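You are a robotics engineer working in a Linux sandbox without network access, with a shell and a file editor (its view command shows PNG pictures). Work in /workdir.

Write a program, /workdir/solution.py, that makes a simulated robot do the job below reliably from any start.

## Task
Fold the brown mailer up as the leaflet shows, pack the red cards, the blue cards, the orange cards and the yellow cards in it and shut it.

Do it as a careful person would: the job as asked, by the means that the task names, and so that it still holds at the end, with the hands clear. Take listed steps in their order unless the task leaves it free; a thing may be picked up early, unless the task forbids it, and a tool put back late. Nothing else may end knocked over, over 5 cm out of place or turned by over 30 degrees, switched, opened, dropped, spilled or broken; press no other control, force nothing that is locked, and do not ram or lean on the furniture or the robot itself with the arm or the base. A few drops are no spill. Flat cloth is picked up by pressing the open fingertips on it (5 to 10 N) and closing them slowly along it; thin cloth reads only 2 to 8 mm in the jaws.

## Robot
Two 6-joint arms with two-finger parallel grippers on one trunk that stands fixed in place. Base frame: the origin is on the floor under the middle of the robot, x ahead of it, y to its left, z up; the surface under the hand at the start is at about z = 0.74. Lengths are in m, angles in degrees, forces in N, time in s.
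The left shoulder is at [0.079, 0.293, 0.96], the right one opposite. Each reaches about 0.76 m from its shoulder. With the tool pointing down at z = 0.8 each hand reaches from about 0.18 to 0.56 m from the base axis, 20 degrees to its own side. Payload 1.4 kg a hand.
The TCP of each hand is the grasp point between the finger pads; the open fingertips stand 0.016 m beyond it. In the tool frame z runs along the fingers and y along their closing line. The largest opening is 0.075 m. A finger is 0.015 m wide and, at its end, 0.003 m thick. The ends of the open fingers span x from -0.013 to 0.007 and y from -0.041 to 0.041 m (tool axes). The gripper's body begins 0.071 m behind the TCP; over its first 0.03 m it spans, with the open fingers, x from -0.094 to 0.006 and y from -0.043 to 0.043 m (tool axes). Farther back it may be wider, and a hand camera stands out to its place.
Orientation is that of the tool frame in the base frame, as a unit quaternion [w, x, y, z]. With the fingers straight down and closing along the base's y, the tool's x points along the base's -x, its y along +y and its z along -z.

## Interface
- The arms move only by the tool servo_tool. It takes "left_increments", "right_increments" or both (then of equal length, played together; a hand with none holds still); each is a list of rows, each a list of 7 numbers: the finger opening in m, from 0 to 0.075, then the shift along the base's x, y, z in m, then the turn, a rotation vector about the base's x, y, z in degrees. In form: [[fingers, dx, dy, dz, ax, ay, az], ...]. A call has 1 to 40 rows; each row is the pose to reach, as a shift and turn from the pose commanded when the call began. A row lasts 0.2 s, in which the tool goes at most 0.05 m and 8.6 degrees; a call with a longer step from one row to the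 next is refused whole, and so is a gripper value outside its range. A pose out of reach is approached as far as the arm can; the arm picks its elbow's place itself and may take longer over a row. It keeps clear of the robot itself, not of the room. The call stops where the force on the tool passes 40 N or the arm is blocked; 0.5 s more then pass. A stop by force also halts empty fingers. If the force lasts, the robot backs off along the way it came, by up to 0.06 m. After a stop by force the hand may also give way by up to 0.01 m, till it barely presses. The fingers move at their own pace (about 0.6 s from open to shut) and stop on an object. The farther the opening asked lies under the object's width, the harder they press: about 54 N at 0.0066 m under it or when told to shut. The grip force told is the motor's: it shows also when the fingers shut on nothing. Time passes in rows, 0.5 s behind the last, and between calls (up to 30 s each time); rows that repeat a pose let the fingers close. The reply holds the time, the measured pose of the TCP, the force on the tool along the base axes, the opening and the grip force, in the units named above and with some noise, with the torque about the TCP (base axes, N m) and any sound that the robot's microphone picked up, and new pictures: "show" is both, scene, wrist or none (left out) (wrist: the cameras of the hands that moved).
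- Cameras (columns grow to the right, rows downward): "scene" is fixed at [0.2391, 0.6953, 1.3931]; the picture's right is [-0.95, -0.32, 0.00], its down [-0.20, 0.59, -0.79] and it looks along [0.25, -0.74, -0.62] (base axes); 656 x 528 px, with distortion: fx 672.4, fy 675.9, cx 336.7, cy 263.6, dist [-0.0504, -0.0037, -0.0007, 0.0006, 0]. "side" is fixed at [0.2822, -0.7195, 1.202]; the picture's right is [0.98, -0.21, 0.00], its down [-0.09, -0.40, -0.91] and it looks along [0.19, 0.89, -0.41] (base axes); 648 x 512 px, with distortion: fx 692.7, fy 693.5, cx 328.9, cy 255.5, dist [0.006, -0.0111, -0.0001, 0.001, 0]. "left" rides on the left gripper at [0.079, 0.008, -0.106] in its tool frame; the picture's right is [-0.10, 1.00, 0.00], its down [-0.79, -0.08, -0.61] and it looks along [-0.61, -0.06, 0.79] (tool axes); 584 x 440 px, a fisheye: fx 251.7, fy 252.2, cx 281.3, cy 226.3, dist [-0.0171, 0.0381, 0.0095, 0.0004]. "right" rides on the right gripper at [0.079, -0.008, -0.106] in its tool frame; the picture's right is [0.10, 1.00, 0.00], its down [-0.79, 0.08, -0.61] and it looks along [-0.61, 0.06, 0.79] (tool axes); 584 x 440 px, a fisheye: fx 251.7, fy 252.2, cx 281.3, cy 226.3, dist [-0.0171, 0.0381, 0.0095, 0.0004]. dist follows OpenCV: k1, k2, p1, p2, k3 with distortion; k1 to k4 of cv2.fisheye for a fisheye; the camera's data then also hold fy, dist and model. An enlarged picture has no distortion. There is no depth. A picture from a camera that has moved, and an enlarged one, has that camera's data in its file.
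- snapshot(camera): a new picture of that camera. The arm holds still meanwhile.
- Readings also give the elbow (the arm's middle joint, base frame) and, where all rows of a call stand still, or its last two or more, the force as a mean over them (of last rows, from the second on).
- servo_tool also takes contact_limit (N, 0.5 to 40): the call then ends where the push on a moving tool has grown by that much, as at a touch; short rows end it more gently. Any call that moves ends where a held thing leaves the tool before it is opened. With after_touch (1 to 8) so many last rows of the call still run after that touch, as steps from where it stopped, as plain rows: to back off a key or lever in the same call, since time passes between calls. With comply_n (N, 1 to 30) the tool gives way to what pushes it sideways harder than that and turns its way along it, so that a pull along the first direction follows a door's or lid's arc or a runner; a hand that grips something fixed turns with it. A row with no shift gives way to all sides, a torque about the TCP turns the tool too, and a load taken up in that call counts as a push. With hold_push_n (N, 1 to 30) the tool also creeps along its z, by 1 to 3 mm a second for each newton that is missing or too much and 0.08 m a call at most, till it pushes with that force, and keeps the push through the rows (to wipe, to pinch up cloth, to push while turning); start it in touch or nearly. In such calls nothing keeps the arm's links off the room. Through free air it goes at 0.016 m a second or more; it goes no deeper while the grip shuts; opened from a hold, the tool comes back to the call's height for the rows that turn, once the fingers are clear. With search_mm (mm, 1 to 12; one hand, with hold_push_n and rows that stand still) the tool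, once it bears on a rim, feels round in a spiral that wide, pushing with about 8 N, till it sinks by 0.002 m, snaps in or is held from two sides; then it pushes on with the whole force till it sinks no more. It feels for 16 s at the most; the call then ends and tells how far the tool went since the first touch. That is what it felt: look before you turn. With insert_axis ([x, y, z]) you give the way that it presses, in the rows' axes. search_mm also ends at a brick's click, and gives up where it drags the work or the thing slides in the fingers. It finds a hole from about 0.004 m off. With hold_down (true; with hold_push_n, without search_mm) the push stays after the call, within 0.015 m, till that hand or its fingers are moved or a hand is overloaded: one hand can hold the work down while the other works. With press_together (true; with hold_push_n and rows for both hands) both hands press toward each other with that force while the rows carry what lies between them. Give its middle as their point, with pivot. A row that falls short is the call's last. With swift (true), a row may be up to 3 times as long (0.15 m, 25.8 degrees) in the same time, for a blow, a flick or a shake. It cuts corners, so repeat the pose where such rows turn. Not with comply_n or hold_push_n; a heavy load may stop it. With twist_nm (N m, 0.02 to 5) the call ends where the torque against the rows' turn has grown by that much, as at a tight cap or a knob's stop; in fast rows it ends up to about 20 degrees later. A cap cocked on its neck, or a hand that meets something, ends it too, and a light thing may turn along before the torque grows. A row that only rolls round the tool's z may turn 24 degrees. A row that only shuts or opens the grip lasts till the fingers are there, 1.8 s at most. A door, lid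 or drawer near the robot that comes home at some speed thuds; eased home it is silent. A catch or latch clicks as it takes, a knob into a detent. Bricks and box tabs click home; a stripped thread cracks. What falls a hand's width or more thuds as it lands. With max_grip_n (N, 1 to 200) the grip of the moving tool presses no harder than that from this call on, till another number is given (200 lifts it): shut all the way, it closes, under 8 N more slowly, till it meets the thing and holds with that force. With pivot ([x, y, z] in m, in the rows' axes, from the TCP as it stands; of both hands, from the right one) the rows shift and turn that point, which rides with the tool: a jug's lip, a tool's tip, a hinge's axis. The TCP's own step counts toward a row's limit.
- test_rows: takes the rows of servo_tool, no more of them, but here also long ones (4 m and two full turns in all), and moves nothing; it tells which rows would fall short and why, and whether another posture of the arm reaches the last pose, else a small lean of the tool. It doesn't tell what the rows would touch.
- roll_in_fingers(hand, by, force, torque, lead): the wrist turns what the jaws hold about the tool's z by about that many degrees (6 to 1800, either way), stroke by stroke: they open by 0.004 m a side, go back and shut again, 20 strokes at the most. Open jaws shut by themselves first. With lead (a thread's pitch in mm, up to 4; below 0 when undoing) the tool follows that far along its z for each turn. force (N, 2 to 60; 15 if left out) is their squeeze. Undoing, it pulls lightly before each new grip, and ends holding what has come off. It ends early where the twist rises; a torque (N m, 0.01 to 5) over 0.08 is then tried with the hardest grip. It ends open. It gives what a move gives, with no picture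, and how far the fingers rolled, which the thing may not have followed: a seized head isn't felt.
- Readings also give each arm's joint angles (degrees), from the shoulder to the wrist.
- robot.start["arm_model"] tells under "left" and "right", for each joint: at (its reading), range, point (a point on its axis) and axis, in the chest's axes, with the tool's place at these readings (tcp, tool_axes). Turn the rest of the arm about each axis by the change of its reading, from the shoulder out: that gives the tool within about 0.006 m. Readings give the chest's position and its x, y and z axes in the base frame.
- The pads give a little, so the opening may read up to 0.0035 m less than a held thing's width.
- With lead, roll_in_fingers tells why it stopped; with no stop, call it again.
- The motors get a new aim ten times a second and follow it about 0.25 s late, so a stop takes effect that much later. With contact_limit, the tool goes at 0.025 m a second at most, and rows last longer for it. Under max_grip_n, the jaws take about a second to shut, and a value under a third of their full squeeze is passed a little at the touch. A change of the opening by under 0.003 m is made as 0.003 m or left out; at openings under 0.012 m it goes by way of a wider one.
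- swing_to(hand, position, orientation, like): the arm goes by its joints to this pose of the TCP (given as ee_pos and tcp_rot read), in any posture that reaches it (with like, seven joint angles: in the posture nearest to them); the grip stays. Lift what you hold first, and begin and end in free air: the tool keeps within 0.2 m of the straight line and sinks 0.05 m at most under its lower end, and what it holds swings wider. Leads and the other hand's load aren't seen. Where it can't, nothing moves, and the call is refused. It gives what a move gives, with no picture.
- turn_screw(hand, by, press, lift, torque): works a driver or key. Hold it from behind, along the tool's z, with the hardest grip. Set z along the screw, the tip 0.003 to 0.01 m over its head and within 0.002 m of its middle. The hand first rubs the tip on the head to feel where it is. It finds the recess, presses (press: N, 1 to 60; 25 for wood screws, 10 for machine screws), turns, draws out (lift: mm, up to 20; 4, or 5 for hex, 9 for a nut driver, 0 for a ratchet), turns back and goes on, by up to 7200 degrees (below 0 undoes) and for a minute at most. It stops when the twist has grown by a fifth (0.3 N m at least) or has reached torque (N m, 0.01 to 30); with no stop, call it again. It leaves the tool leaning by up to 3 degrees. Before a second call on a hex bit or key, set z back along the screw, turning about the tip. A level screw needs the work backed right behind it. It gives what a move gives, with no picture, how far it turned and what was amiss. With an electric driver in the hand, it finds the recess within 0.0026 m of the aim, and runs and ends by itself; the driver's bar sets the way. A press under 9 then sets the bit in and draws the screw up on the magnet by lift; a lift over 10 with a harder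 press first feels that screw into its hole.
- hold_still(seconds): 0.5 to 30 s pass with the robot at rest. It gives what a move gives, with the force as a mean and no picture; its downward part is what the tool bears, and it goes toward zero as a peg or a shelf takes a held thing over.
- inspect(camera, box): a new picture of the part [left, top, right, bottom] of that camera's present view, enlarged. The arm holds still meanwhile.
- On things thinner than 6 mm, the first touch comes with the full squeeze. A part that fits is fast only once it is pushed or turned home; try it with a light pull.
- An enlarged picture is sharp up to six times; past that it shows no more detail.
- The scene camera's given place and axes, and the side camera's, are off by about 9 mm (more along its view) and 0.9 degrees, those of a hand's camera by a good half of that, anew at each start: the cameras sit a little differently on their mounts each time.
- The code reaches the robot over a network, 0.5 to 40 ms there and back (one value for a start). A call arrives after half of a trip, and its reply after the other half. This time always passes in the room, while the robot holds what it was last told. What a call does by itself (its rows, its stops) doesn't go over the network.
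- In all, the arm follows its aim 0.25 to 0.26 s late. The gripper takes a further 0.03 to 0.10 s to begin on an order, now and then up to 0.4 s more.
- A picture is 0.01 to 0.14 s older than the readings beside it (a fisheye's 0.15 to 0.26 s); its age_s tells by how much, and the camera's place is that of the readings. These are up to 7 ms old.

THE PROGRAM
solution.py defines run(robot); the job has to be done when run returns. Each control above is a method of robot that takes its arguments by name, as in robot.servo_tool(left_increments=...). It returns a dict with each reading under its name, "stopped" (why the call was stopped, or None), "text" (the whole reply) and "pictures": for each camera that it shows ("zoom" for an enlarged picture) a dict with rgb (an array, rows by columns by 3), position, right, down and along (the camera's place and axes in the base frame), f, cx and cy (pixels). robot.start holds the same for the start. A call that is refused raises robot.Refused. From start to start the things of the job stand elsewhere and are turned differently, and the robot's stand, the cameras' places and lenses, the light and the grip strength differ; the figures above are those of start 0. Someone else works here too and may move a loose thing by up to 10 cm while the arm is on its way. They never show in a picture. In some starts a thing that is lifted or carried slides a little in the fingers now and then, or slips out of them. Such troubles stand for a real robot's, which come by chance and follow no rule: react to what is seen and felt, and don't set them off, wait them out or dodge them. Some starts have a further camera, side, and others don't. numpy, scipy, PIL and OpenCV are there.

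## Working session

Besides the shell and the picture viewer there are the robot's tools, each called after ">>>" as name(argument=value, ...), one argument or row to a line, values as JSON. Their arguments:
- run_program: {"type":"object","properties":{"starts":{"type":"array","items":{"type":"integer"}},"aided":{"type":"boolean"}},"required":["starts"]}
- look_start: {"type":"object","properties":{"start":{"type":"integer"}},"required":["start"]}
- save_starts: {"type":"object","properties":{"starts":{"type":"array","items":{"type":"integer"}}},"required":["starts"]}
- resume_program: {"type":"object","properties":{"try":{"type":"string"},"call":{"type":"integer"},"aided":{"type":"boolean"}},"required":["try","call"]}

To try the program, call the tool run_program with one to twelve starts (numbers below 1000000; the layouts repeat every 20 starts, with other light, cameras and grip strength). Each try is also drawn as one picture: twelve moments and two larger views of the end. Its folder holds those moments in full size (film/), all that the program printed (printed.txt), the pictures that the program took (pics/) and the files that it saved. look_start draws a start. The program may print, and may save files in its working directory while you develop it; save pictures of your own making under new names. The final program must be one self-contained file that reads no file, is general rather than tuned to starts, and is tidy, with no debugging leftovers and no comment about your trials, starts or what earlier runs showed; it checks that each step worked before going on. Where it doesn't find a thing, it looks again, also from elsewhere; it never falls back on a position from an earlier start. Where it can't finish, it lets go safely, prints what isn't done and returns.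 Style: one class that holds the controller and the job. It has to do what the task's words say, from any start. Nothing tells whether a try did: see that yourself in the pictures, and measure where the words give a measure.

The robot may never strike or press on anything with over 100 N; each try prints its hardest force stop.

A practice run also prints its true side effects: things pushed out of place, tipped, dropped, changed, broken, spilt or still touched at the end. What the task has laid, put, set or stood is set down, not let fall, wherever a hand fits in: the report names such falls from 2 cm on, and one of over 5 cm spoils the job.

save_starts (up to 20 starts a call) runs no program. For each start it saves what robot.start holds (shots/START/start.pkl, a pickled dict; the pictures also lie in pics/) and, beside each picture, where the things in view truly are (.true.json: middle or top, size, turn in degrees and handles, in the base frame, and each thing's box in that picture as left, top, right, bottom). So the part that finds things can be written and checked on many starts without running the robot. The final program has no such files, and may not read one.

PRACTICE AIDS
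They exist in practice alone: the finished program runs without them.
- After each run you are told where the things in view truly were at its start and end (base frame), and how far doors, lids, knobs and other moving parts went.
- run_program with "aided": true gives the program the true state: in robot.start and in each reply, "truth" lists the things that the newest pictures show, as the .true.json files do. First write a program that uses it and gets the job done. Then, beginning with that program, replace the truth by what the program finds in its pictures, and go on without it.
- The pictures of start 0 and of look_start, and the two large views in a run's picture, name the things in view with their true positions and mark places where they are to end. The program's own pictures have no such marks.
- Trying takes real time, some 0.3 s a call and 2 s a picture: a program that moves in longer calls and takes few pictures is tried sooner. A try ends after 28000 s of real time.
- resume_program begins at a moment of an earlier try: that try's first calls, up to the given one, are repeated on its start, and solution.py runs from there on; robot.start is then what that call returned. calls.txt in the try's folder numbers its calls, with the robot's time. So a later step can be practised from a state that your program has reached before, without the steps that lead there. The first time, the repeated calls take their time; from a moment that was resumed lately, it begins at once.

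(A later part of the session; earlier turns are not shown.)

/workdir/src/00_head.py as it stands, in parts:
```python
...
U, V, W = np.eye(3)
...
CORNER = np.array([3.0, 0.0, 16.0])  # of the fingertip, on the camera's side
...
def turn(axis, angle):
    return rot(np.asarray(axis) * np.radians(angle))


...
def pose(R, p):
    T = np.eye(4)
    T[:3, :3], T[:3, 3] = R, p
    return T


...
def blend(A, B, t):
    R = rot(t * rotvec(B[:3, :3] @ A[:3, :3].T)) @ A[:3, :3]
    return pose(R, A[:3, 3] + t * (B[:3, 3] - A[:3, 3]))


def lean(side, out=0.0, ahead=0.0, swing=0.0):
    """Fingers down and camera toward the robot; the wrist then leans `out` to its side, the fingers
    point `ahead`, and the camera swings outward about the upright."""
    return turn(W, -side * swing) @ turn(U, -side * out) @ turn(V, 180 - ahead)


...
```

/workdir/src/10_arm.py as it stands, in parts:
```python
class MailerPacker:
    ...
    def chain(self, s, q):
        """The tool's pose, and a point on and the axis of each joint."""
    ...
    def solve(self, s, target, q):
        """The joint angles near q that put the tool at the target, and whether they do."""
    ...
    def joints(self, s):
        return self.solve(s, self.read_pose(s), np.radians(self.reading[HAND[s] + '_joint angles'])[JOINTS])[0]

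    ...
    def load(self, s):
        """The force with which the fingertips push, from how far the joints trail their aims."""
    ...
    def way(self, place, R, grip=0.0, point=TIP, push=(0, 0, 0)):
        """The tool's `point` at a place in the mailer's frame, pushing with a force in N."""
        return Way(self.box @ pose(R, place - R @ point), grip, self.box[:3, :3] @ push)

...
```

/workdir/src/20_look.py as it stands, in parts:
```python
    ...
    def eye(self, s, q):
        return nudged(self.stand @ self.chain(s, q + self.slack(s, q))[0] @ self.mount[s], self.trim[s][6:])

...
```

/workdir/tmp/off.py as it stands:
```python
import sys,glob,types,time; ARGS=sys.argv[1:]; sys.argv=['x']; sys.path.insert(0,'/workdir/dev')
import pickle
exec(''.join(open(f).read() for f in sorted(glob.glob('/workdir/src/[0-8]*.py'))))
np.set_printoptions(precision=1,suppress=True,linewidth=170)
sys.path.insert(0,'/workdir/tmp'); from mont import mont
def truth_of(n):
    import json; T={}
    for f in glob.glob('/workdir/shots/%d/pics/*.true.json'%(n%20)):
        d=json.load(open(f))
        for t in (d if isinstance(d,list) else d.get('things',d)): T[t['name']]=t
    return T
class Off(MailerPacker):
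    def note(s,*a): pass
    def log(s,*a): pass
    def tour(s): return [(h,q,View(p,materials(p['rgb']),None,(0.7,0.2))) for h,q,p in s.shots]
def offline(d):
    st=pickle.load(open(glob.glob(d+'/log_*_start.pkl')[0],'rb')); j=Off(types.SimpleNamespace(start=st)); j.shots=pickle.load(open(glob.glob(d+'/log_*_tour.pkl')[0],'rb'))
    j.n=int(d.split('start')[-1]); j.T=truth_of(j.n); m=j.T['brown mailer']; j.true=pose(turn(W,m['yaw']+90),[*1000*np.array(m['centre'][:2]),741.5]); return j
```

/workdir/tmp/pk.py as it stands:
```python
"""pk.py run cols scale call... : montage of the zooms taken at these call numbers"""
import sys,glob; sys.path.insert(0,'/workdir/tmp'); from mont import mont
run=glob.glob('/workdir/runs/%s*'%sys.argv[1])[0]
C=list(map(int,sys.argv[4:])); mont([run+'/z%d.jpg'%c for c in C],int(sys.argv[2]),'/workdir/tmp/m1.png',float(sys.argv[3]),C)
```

>>> run_program(
  starts=[11,3,0],
  aided=true,
)

```text
start 11: the program ran to its end; ended at 300 s after 222 calls; force stops 1, the hardest at 40 N; side effects: none; picture: runs/073_start11/film.png
truly, at the start (base frame, m): brown mailer middle [0.397, 0.07, 0.741], turned -78.0 degrees; red cards middle [0.483, 0.324, 0.749], turned 120.0 degrees; brown mailer inside top [0.401, 0.071, 0.743], turned -78.0 degrees; blue cards middle [0.544, -0.142, 0.749], turned -18.0 degrees; orange cards middle [0.629, 0.314, 0.749], turned -76.0 degrees; yellow cards middle [0.688, -0.086, 0.749], turned 73.0 degrees; pink ticket roll middle [0.338, -0.333, 0.755], turned -65.0 degrees; pink ticket roll middle [0.41, -0.332, 0.755], turned -15.0 degrees; pink ticket roll middle [0.334, -0.26, 0.755], turned -90.0 degrees; pink ticket roll middle [0.406, -0.258, 0.755], turned -40.0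 degrees; pink ticket roll middle [0.472, -0.288, 0.755], turned 10.0 degrees; brown mailer left inner wall middle [0.357, 0.253, 0.741], turned to 0.0 degrees (shut 90.0, open 0.0); brown mailer left wall top middle [0.363, 0.222, 0.741], turned to 0.0 degrees (shut 90.0, open 0.0); peg stand middle [0.597, -0.29, 0.767], turned -90.0 degrees; brown mailer left front ear middle [0.282, 0.166, 0.741], turned to -0.0 degrees (shut 90.0, open 0.0); brown mailer left outer wall middle [0.37, 0.19, 0.741], turned to 0.0 degrees (shut 90.0, open 0.0)
truly, at the end (base frame, m): brown mailer middle [0.276, 0.064, 0.742], turned -90.0 degrees; red cards middle [0.525, 0.306, 0.749], turned 104.0 degrees; brown mailer inside top [0.28, 0.064, 0.743], turned -90.0 degrees; blue cards middle [0.544, -0.142, 0.749], turned -18.0 degrees; orange cards middle [0.629, 0.314, 0.749], turned -76.0 degrees; yellow cards middle [0.624, -0.13, 0.749], turned 89.0 degrees; brown mailer right lid wing middle [0.462, -0.039, 0.742], turned to 0.5 degrees (shut 90.0, open 0.0); brown mailer lid middle [0.46, 0.065, 0.742], turned to -0.8 degrees (shut 90.0, open 0.0); brown mailer tuck flap middle [0.548, 0.065, 0.743], turned to 3.2 degrees (shut 90.0, open 0.0); brown mailer back wall middle [0.369, 0.064, 0.742], turned to -0.0 degrees (shut 90.0, open 0.0); brown mailer right back ear middle [0.368, -0.054, 0.742], turned to 0.0 degrees (shut 90.0, open 0.0); brown mailer left inner wall middle [0.275, 0.251, 0.742], turned to -0.0 degrees (shut 90.0, open 0.0); brown mailer left wall top middle [0.275, 0.219, 0.742], turned to 0.2 degrees (shut 90.0, open 0.0); brown mailer left outer wall middle [0.275, 0.186, 0.742], turned to -0.0 degrees (shut 90.0, open 0.0); brown mailer left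 back ear middle [0.367, 0.183, 0.742], turned to 0.0 degrees (shut 90.0, open 0.0); brown mailer left lid wing middle [0.462, 0.168, 0.742], turned to 0.0 degrees (shut 90.0, open 0.0)
truly, parts that move: brown mailer left inner wall turns from 90 (shut) to 0 (open) degrees: 0 at the start, 0 to 0 on the way, -0 at the end; brown mailer left wall top turns from 90 (shut) to 0 (open) degrees: 0 at the start, 0 to 0.2 on the way, 0.2 at the end; brown mailer left front ear turns from 90 (shut) to 0 (open) degrees: -0 at the start, -0 to -0 on the way, 0 at the end; brown mailer left outer wall turns from 90 (shut) to 0 (open) degrees: 0 at the start, 0 to 0 on the way, -0 at the end; brown mailer right front ear turns from 90 (shut) to 0 (open) degrees: -0 at the start, -0 to -0 on the way, 0 at the end; brown mailer left back ear turns from 90 (shut) to 0 (open) degrees: 0 at the start, 0 to 0 on the way, 0 at the end; brown mailer back wall turns from 90 (shut) to 0 (open) degrees: -0 at the start, -0.1 to -0 on the way, -0 at the end; brown mailer left lid wing turns from 90 (shut) to 0 (open) degrees: 0 at the start, 0 to 0 on the way, 0 at the end
calibration [12, 9] 6.6
calibration [12, 12] 6.6
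gauge [-10.1   7.8   0. ] 0.8 near [288.  70.]
#58 look 0.85 at [385.  76.] 13 err [0.1 0.1] -0.0 
== checkpoint cal call 58
drag yellow [678.2 -76.3] [573.8 -65. ] (-35, 20, 90)
#67 look 0.85 at [385.  76.] 13 err [-0.2  0.4] -0.0 
drag yellow [578.8 -69. ] [566.2 -41.8] (0, 42, 0)
#76 look 0.83 at [385.  76.] 13 err [-0.1 -0.1] 0.0 
shift yellow [568.2 -37.2] [ 616. -120.] 0.0
pick yellow -1 37 [-1.3 -0.1]
opening 44.4
opening 44.4
#99 look 0.86 at [385.  76.] 13 err [0.  0.2] -0.0 
shift red [467.4 329.6] [512. 312.] 15.0
pick red 1 30 [-0.1 -0.5]
opening 44.4
opening 44.4
#120 look 0.86 at [385.  76.] 13 err [-0.2  0.2] -0.1 
#130 look 0.88 at [293.  70.] 5 err [-0.1 -0. ] -0.1 
#140 look 0.86 at [275.  66.] 3 err [0.2 0.3] -0.0 
== checkpoint arr call 140
NOTE 142 ["right hand out of reach, approached as far as the arm can: row 14 (row 14: the arm can't take that pose from this posture; short by 0.004 m and 0.0 degrees)"]
pinch 37.8 37.8 -6.5
    (flap unseen) #154 look 0.86 at [266.  67.] 3 err [0.1 0.2] -0.2 flap 0(+0)
pinch 67.5 43.0 1.0
    (flap unseen) #169 look 0.85 at [270.  67.] 3 err [0.3 0.3] -0.0 flap 3(+0)
pinch 49.0 49.0 -6.7
    (flap unseen) #183 look 0.87 at [272.  66.] 3 err [-0.3  0.2] -0.0 flap 2(+0)
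pinch 37.4 37.4 -6.5
    (flap unseen) #197 look 0.85 at [274.  65.] 4 err [-0.1  0.1] -0.0 flap 2(+0)
pinch 50.4 50.4 -6.6
NOTE 204 ['stopped in row 16 (right hand): the arm was blocked; the commanded pose is now the measured one']
#209 look 0.79 at [276.  65.] 4 err [0.9 0.5] -0.1 flap 3(-1)
NOTE 213 ['stopped in row 2 (right hand): the force on the tool passed its limit at 40 N (the readings are from after the stop); the commanded pose is now the measured one']
NOTE 214 ['right hand out of reach, approached as far as the arm can: row 1 (row 1: joint 3 at its end (1 is at the shoulder); short by 0.012 m and 1.0 degrees)']
pinch 71.4 49.3 3.2
NOTE 217 ['stopped in row 16 (right hand): the arm was blocked; the commanded pose is now the measured one']
#222 look 0.78 at [265.  68.] 1 err [0.6 0.9] -0.0 flap 3(-1)
SETBACK j.crease_lid() a panel does not come off the table
END t 299

start 3: the program ran to its end; ended at 746 s after 360 calls; force stops 0; side effects: none; picture: runs/073_start3/film.png
truly, at the start (base frame, m): brown mailer middle [0.303, -0.045, 0.741], turned -98.0 degrees; red cards middle [0.448, 0.149, 0.749], turned -9.0 degrees; brown mailer inside top [0.307, -0.046, 0.743], turned -98.0 degrees; blue cards middle [0.426, -0.285, 0.749], turned -38.0 degrees; orange cards middle [0.575, 0.106, 0.749], turned -124.0 degrees; yellow cards middle [0.56, -0.302, 0.749], turned 21.0 degrees; pink ticket roll middle [0.238, -0.483, 0.755], turned -65.0 degrees; pink ticket roll middle [0.31, -0.482, 0.755], turned -15.0 degrees; pink ticket roll middle [0.234, -0.41, 0.755], turned -90.0 degrees; pink ticket roll middle [0.306, -0.408, 0.755], turned -40.0 degrees; pink ticket roll middle [0.372, -0.438, 0.755], turned 10.0 degrees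; peg stand middle [0.497, -0.44, 0.767], turned -90.0 degrees; brown mailer left inner wall middle [0.328, 0.14, 0.741], turned to 0.0 degrees (shut 90.0, open 0.0); brown mailer right inner wall middle [0.278, -0.23, 0.741], turned to 0.0 degrees (shut 90.0, open 0.0); brown mailer right wall top middle [0.282, -0.199, 0.741], turned to 0.0 degrees (shut 90.0, open 0.0); brown mailer left wall top middle [0.324, 0.108, 0.741], turned to 0.0 degrees (shut 90.0, open 0.0)
truly, at the end (base frame, m): brown mailer middle [0.398, -0.056, 0.741], turned -91.0 degrees; red cards middle [0.509, 0.178, 0.749], turned 14.0 degrees; brown mailer inside top [0.402, -0.056, 0.743], turned -91.0 degrees; blue cards middle [0.624, -0.256, 0.749], turned -90.0 degrees; orange cards middle [0.575, 0.106, 0.749], turned -124.0 degrees; yellow cards middle [0.56, -0.302, 0.749], turned 21.0 degrees; brown mailer left front ear middle [0.319, 0.064, 0.763], turned to 0.0 degrees (shut 90.0, open 0.0); brown mailer right front ear middle [0.313, -0.173, 0.763], turned to 0.0 degrees (shut 90.0, open 0.0); brown mailer left inner wall middle [0.402, 0.131, 0.742], turned to -0.0 degrees (shut 90.0, open 0.0); brown mailer left wall top middle [0.401, 0.099, 0.742], turned to 0.1 degrees (shut 90.0, open 0.0); brown mailer right inner wall middle [0.394, -0.243, 0.742], turned to 0.0 degrees (shut 90.0, open 0.0); brown mailer right wall top middle [0.394, -0.211, 0.742], turned to -0.0 degrees (shut 90.0, open 0.0); brown mailer left outer wall middle [0.401, 0.066, 0.742], turned to 0.0 degrees (shut 90.0, open 0.0); brown mailer right outer wall middle [0.395, -0.178, 0.742], turned to 0.0 degrees (shut 90.0, open 0.0); brown mailer right back ear middle [0.469, -0.176, 0.768], turned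 to -1.1 degrees (shut 90.0, open 0.0); brown mailer left back ear middle [0.474, 0.061, 0.768], turned to -1.1 degrees (shut 90.0, open 0.0)
truly, parts that move: brown mailer left inner wall turns from 90 (shut) to 0 (open) degrees: 0 at the start, 0 to 0 on the way, -0 at the end; brown mailer right inner wall turns from 90 (shut) to 0 (open) degrees: 0 at the start, 0 to 0.1 on the way, 0 at the end; brown mailer right wall top turns from 90 (shut) to 0 (open) degrees: 0 at the start, 0 to 0.1 on the way, -0 at the end; brown mailer left wall top turns from 90 (shut) to 0 (open) degrees: 0 at the start, 0 to 0.2 on the way, 0.1 at the end; brown mailer right outer wall turns from 90 (shut) to 0 (open) degrees: 0 at the start, 0 to 0.1 on the way, 0 at the end; brown mailer left outer wall turns from 90 (shut) to 0 (open) degrees: 0 at the start, 0 to 0 on the way, 0 at the end; brown mailer left back ear turns from 90 (shut) to 0 (open) degrees: 0 at the start, -4.5 to 0.1 on the way, -1.1 at the end; brown mailer left front ear turns from 90 (shut) to 0 (open) degrees: -0 at the start, -0 to -0 on the way, 0 at the end
[-0.3  0.1] -0.0 
== checkpoint cal call 58
shift red [432.6 155.1] [496. 184.] -75.0
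pick red 1 22 [ 1.2 -0.7]
opening 44.7
opening 44.7
#81 look 0.86 at [289. -41.] -7 err [-0.3  0. ] -0.0 
shift blue [ 413.3 -278.4] [ 616. -248.] 0.0
pick blue -1 22 [1.8 0.8]
opening 44.5
opening 44.5
#101 look 0.85 at [289. -41.] -7 err [-0.2 -0. ] -0.0 
#111 look 0.85 at [276. -51.] -2 err [-0.4  0.2] -0.2 
== checkpoint arr call 111
pinch 61.3 47.5 20.6
    (flap unseen) #126 look 0.86 at [271. -48.] -2 err [-0.4  0.4] -0.4 flap 12(+0)
#132 t178 pressed: flap 104 off [-0.4 -0.1] 0.2 tilt 0
    (flap unseen) #144 look 0.83 at [271. -49.] -2 err [-0.2  0.3] -0.1 flap 66(+0)
#150 t237 pressed: flap 138 off [-0.1 -0. ] 0.0 tilt 0
    (flap unseen) #162 look 0.85 at [271. -49.] -2 err [-0.4  0. ] -0.2 flap 84(+0)
pinch 61.3 52.9 21.6
    (wL unseen) #177 look 0.84 at [273. -48.] -2 err [-0.7 -0.1] -0.2 wL 12(+0)
#183 t314 pressed: wL 166 off [-0.3 -0.1] -0.1 tilt 0
    (wL unseen) #195 look 0.76 at [273. -48.] -2 err [-0.4 -0.2] -0.2 wL 100(+0)
pinch 59.6 51.7 23.7
    (wR unseen) #210 look 0.76 at [274. -50.] -2 err [-0.7 -0.1] -0.2 wR 11(+0)
#216 t390 pressed: wR 163 off [ 0.  -0.1] -0.0 tilt 0
    (wR unseen) #228 look 0.70 at [275. -50.] -2 err [-0.7 -0.3] -0.1 wR 99(+0)
== checkpoint lid call 228
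wing grip 2.1
#235 t447 z: back 137 beL -4 beR -4 lid -124 wL 90 off [-1.   0.3] 0.7 tilt 0
    (back unseen)     (lid unseen) #253 look 0.69 at [382. -50.] -1 err [ 0.6 -0.1] -0.2 back 73(+0) lid -70(+0) beL -1(-2) beR -1(-2)
pinch 62.2 54.6 30.8
    (back unseen)     (lid unseen)     (front unseen) #272 look 0.67 at [384. -50.] -1 err [-0.4 -0.1] -0.1 front 13(+0)
#278 t532 pressed: front 50 off [-0.1  0. ] -0.0 tilt 0
    (back unseen)     (lid unseen)     (front unseen) #294 look 0.66 at [383. -50.] -1 err [-0.7 -0.1] -0.1 front 49(+0) feR 0(+0) feL 0(-0)
#300 t588 pressed:  off [-0.1  0. ] -0.0 tilt 0
    (back unseen)     (lid unseen)     (front unseen) #316 look 0.67 at [383. -50.] -1 err [-0.7  0.5] 0.0 front 49(+0) feR 0(+0) feL 0(+0)
#322 t645 pressed:  off [-0.1  0.1] 0.0 tilt 0
    (back unseen)     (lid unseen)     (front unseen) #338 look 0.66 at [383. -50.] -1 err [-1.1 -0.1] -0.1 front 49(+0) feR 0(-0) feL 0(+0)
#344 t703 pressed:  off [0.1 0. ] 0.0 tilt 0
    (back unseen)     (lid unseen)     (front unseen) #360 look 0.65 at [384. -50.] -1 err [-0.9  0.2] -0.1 front 49(+0) feR 0(+0) feL 0(+0)
SETBACK j.crease_walls() a crease does not stay folded
END t 744

start 0: the program ran to its end; ended at 720 s after 365 calls; force stops 0; side effects: none; picture: runs/073_start0/film.png
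truly, at the start (base frame, m): brown mailer middle [0.287, -0.014, 0.741], turned -67.0 degrees; red cards middle [0.475, 0.251, 0.749], turned -137.0 degrees; brown mailer inside top [0.291, -0.013, 0.743], turned -67.0 degrees; blue cards middle [0.504, -0.171, 0.749], turned 118.0 degrees; orange cards middle [0.603, 0.17, 0.749], turned -82.0 degrees; yellow cards middle [0.604, -0.085, 0.749], turned 10.0 degrees; brown mailer right outer wall middle [0.336, -0.127, 0.741], turned to 0.0 degrees (shut 90.0, open 0.0); brown mailer left back ear middle [0.325, 0.131, 0.741], turned to 0.0 degrees (shut 90.0, open 0.0); brown mailer right wall top middle [0.348, -0.157, 0.741], turned to 0.0 degrees (shut 90.0, open 0.0); brown mailer left lid wing middle [0.418, 0.154, 0.741], turned to 0.0 degrees (shut 90.0, open 0.0); brown mailer right front ear middle [0.25, -0.159, 0.741], turned to -0.0 degrees (shut 90.0, open 0.0); brown mailer right inner wall middle [0.361, -0.186, 0.741], turned to 0.0 degrees (shut 90.0, open 0.0); brown mailer right back ear middle [0.418, -0.087, 0.741], turned to 0.0 degrees (shut 90.0, open 0.0); brown mailer front wall middle [0.202, -0.051, 0.741], turned to 0.0 degrees (shut 90.0, open 0.0); brown mailer left wall top middle [0.227, 0.128, 0.741], turned to 0.0 degrees (shut 90.0, open 0.0); brown mailer left outer wall middle [0.239, 0.098, 0.741], turned to 0.0 degrees (shut 90.0, open 0.0)
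truly, at the end (base frame, m): brown mailer middle [0.409, -0.014, 0.741], turned -89.0 degrees; red cards middle [0.475, 0.251, 0.749], turned -137.0 degrees; brown mailer inside top [0.413, -0.014, 0.743], turned -89.0 degrees; blue cards middle [0.511, -0.212, 0.749], turned 89.0 degrees; orange cards middle [0.603, 0.17, 0.749], turned -82.0 degrees; yellow cards middle [0.588, -0.212, 0.749], turned 10.0 degrees; brown mailer left front ear middle [0.325, 0.103, 0.763], turned to 0.0 degrees (shut 90.0, open 0.0); brown mailer right front ear middle [0.329, -0.134, 0.763], turned to 0.0 degrees (shut 90.0, open 0.0); brown mailer left inner wall middle [0.406, 0.173, 0.742], turned to -0.0 degrees (shut 90.0, open 0.0); brown mailer left wall top middle [0.406, 0.141, 0.742], turned to 0.2 degrees (shut 90.0, open 0.0); brown mailer right inner wall middle [0.412, -0.2, 0.742], turned to -0.0 degrees (shut 90.0, open 0.0); brown mailer right wall top middle [0.412, -0.168, 0.742], turned to 0.2 degrees (shut 90.0, open 0.0); brown mailer left outer wall middle [0.407, 0.109, 0.742], turned to 0.0 degrees (shut 90.0, open 0.0); brown mailer right outer wall middle [0.411, -0.136, 0.742], turned to 0.0 degrees (shut 90.0, open 0.0); brown mailer left back ear middle [0.48, 0.106, 0.768], turned to -1.0 degrees (shut 90.0, open 0.0); brown mailer right back ear middle [0.485, -0.131, 0.768], turned to -1.0 degrees (shut 90.0, open 0.0)
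truly, parts that move: brown mailer right outer wall turns from 90 (shut) to 0 (open) degrees: 0 at the start, 0 to 0.1 on the way, 0 at the end; brown mailer left back ear turns from 90 (shut) to 0 (open) degrees: 0 at the start, -8.9 to 0.1 on the way, -1 at the end; brown mailer right wall top turns from 90 (shut) to 0 (open) degrees: 0 at the start, 0 to 0.2 on the way, 0.2 at the end; brown mailer left lid wing turns from 90 (shut) to 0 (open) degrees: 0 at the start, 0 to 166.7 on the way, 90.2 at the end; brown mailer right front ear turns from 90 (shut) to 0 (open) degrees: -0 at the start, -0 to -0 on the way, 0 at the end; brown mailer right inner wall turns from 90 (shut) to 0 (open) degrees: 0 at the start, 0 to 0 on the way, -0 at the end; brown mailer right back ear turns from 90 (shut) to 0 (open) degrees: 0 at the start, -8.9 to 0.1 on the way, -1 at the end; brown mailer front wall turns from 90 (shut) to 0 (open) degrees: 0 at the start, 0 to 50 on the way, 50 at the end
3  0.4] -0.1 
#107 look 0.83 at [275. -12.] 0 err [-0.4  0.3] -0.2 
== checkpoint arr call 107
pinch 58.7 32.1 9.1
    (flap unseen) #122 look 0.85 at [278. -13.] 1 err [-0.3  0.2] -0.1 flap 6(+0)
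pinch 60.5 47.7 21.3
NOTE 128 ['stopped in row 4 (right hand): the arm was blocked (hand on something outside); the commanded pose is now the measured one']
NOTE 130 ["right hand out of reach, approached as far as the arm can: row 1 (row 1: the arm can't take that pose from this posture; short by 0.009 m and 0.0 degrees)"]
#135 look 0.76 at [279. -12.] 0 err [-0.5  0.2] -0.2 flap 16(+1)
#141 t198 pressed: flap 101 off [ 0.1 -0.1] 0.2 tilt 0
    (flap unseen) #153 look 0.84 at [279. -12.] 0 err [-0.5  0.4] -0.2 flap 66(+0)
pinch 59.4 49.1 22.8
    (wL unseen) #168 look 0.84 at [280. -11.] 0 err [-0.4  0.6] -0.2 wL 11(+0)
#174 t275 pressed: wL 167 off [-0.   0.5] -0.0 tilt 0
    (wL unseen) #186 look 0.76 at [280. -11.] 0 err [-0.3  0.1] -0.2 wL 105(+0)
pinch 57.6 45.1 23.1
    (wR unseen) #201 look 0.77 at [280. -10.] 1 err [-0.3  0.3] -0.2 wR 8(+0)
#207 t351 pressed: wL 100 wR 164 off [-0. -0.] -0.0 tilt 0
    (wR unseen) #219 look 0.71 at [280. -10.] 1 err [-0.5  0.4] -0.1 wR 96(+0)
== checkpoint lid call 219
wing grip 2.2
#226 t408 z: back 138 beL -8 beR -8 lid -126 wL 90 off [-2.   1.1] 1.4 tilt 0
    (back unseen)     (lid unseen) #244 look 0.71 at [379. -13.] 0 err [-1.   0.7] -0.1 back 75(+0) lid -69(+0) beL -1(-2) beR -1(-2)
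    (back unseen)     (lid unseen) #258 look 0.70 at [405. -12.] 1 err [-0.1  0.4] -0.2 
pinch 63.4 53.9 30.2
    (back unseen)     (lid unseen)     (front unseen) #277 look 0.71 at [408. -11.] 1 err [-0.6  0.5] -0.1 front 12(+0)
#283 t505 pressed: front 50 off [0.1 0. ] 0.0 tilt 0
    (back unseen)     (lid unseen)     (front unseen) #299 look 0.68 at [407. -11.] 1 err [-0.9  0.7] -0.2 front 48(+0) feR 0(-0) feL 0(-0)
#305 t562 pressed:  off [ 0.1 -0. ] -0.0 tilt 0
    (back unseen)     (lid unseen)     (front unseen) #321 look 0.68 at [407. -11.] 1 err [-1.1  0.9] -0.2 front 48(+0) feR 0(-0) feL 0(-0)
#327 t619 pressed:  off [ 0.2 -0. ] 0.1 tilt 0
    (back unseen)     (lid unseen)     (front unseen) #343 look 0.68 at [407. -12.] 1 err [-1.3  0.2] -0.3 front 49(+0) feR 0(+0) feL 0(+0)
#349 t677 pressed:  off [-0.  -0.1] -0.0 tilt 0
    (back unseen)     (lid unseen)     (front unseen) #365 look 0.68 at [408. -12.] 1 err [-1.1  0.3] -0.3 front 49(+0) feR 0(-0) feL 0(-0)
SETBACK j.crease_walls() a crease does not stay folded
END t 718
```

```bash
cd /workdir && ls runs/073_start3 | head -20 | tr '\n' ' '; sed -n '140,146p;203,206p' runs/073_start11/calls.txt | cut -c1-250; python3 tmp/pk.py 073_start3 2 0.9 265 266 277 278
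```

```text
calls.txt ck_arr.pkl ck_cal.pkl ck_lid.pkl film film.png log_000_start.pkl log_049_tour.pkl log_052_map.pkl log_056_look.pkl log_058_truth.pkl log_079_look.pkl log_081_truth.pkl log_099_look.pkl log_101_truth.pkl log_109_look.pkl log_111_truth.pkl log_122_look.pkl log_126_truth.pkl log_140_look.pkl 140 183.0 s inspect
141 184.0 s servo_tool
142 187.4 s servo_tool
143 191.1 s servo_tool
144 195.2 s servo_tool
145 196.8 s servo_tool
146 199.2 s servo_tool
203 278.1 s servo_tool
204 282.3 s servo_tool
205 282.4 s snapshot
206 282.4 s snapshot
```

View /workdir/tmp/m1.png

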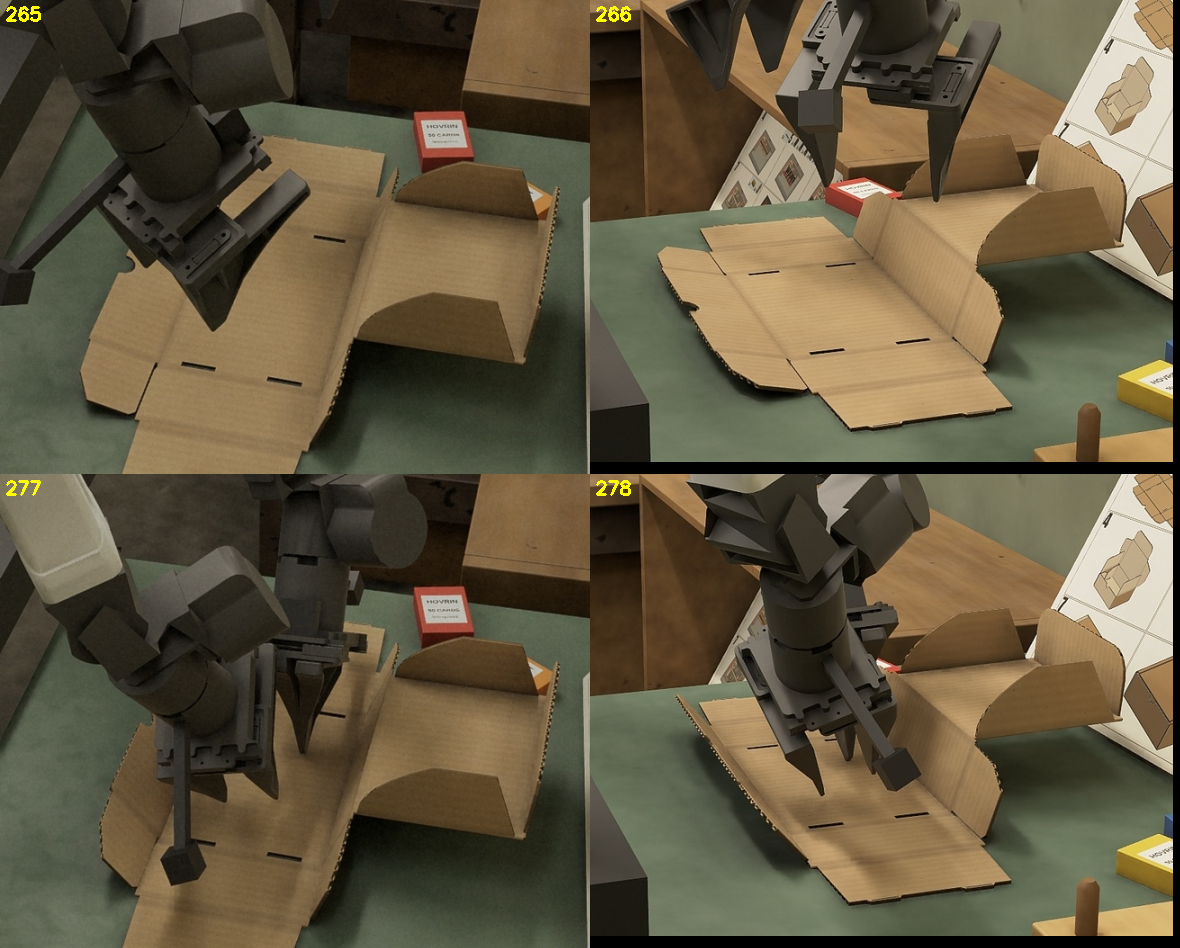

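```bash
cd /workdir && cat > tmp/w9.py <<'E'
exec(open('/workdir/tmp/off.py').read())
st=pickle.load(open('/workdir/shots/11/start.pkl','rb')); j=Off(types.SimpleNamespace(start=st))
print(np.degrees(j.arm[-1]['range']).T)
for y,s in ((66,-1),(66,1),(-12,-1),(-50,-1),(10,1)):
  for ahead in (38,30):
    row=''
    for sw in (90,75,60):
        j.box=pose(np.eye(3),[275,y,741.5]); R=lean(s,0,ahead,sw); q=j.joints(s); out=[]
        for roll in (0,-25):
            T=j.way(np.array([235.,s*40,0]),turn(V,roll)@R,75,CORNER+V*np.sign(-U@R[:,1])*37).pose
            for t in (.3,.6,1): q,ok=j.solve(s,blend(j.chain(s,q)[0],T,t),q)
            out.append(str(np.degrees(q).round().astype(int)[[2,3,4]]) if ok else 'X')
        row+=' sw%d '%sw+' '.join(out)
    print(y,s,ahead,row)
E
python3 tmp/w9.py; python3 tmp/pk.py 073_start11 2 0.9 151 152 206 207 2>/dev/null || ls runs/073_start11/*.jpg | tr '\n' ' '
```

```text
[[-148.  -88.    2.  -88.    2. -118.]
 [ 173.  118.  175.   88.  178.  118.]]
66 -1 38  sw90 [40 46 57] [87  0 69] sw75 [62 26 63] [ 97 -15  75] sw60 [75 13 71] [104 -27  84]
66 -1 30  sw90 X [-54  77  78] sw75 [46 41 69] [90 -4 83] sw60 [60 30 76] [ 96 -14  89]
66 1 38  sw90 [63 44 53] [104  -2  60] sw75 [79 25 57] [113 -19  64] sw60 [91 11 64] [120 -34  70]
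66 1 30  sw90 [59 48 61] [102   2  70] sw75 [72 34 65] [109 -11  73] sw60 [82 23 70] [115 -22  78]
-12 -1 38  sw90 [58 42 55] [99 -3 64] sw75 [75 24 60] [108 -19  69] sw60 [86 10 67] [115 -32  76]
-12 -1 30  sw90 [50 50 62] [96  3 73] sw75 [65 35 66] [103  -9  77] sw60 [75 24 72] [109 -20  83]
-50 -1 38  sw90 [62 43 54] [102  -3  61] sw75 [78 25 58] [111 -19  65] sw60 [90 10 65] [119 -33  72]
-50 -1 30  sw90 [57 48 62] [100   2  71] sw75 [70 34 65] [107 -11  74] sw60 [80 23 70] [113 -21  79]
10 1 38  sw90 [57 42 55] [99 -3 64] sw75 [74 24 60] [108 -19  69] sw60 [86 10 67] [115 -32  76]
10 1 30  sw90 [49 50 62] [95  3 73] sw75 [64 35 66] [102  -9  77] sw60 [75 24 72] [109 -19  83]
```

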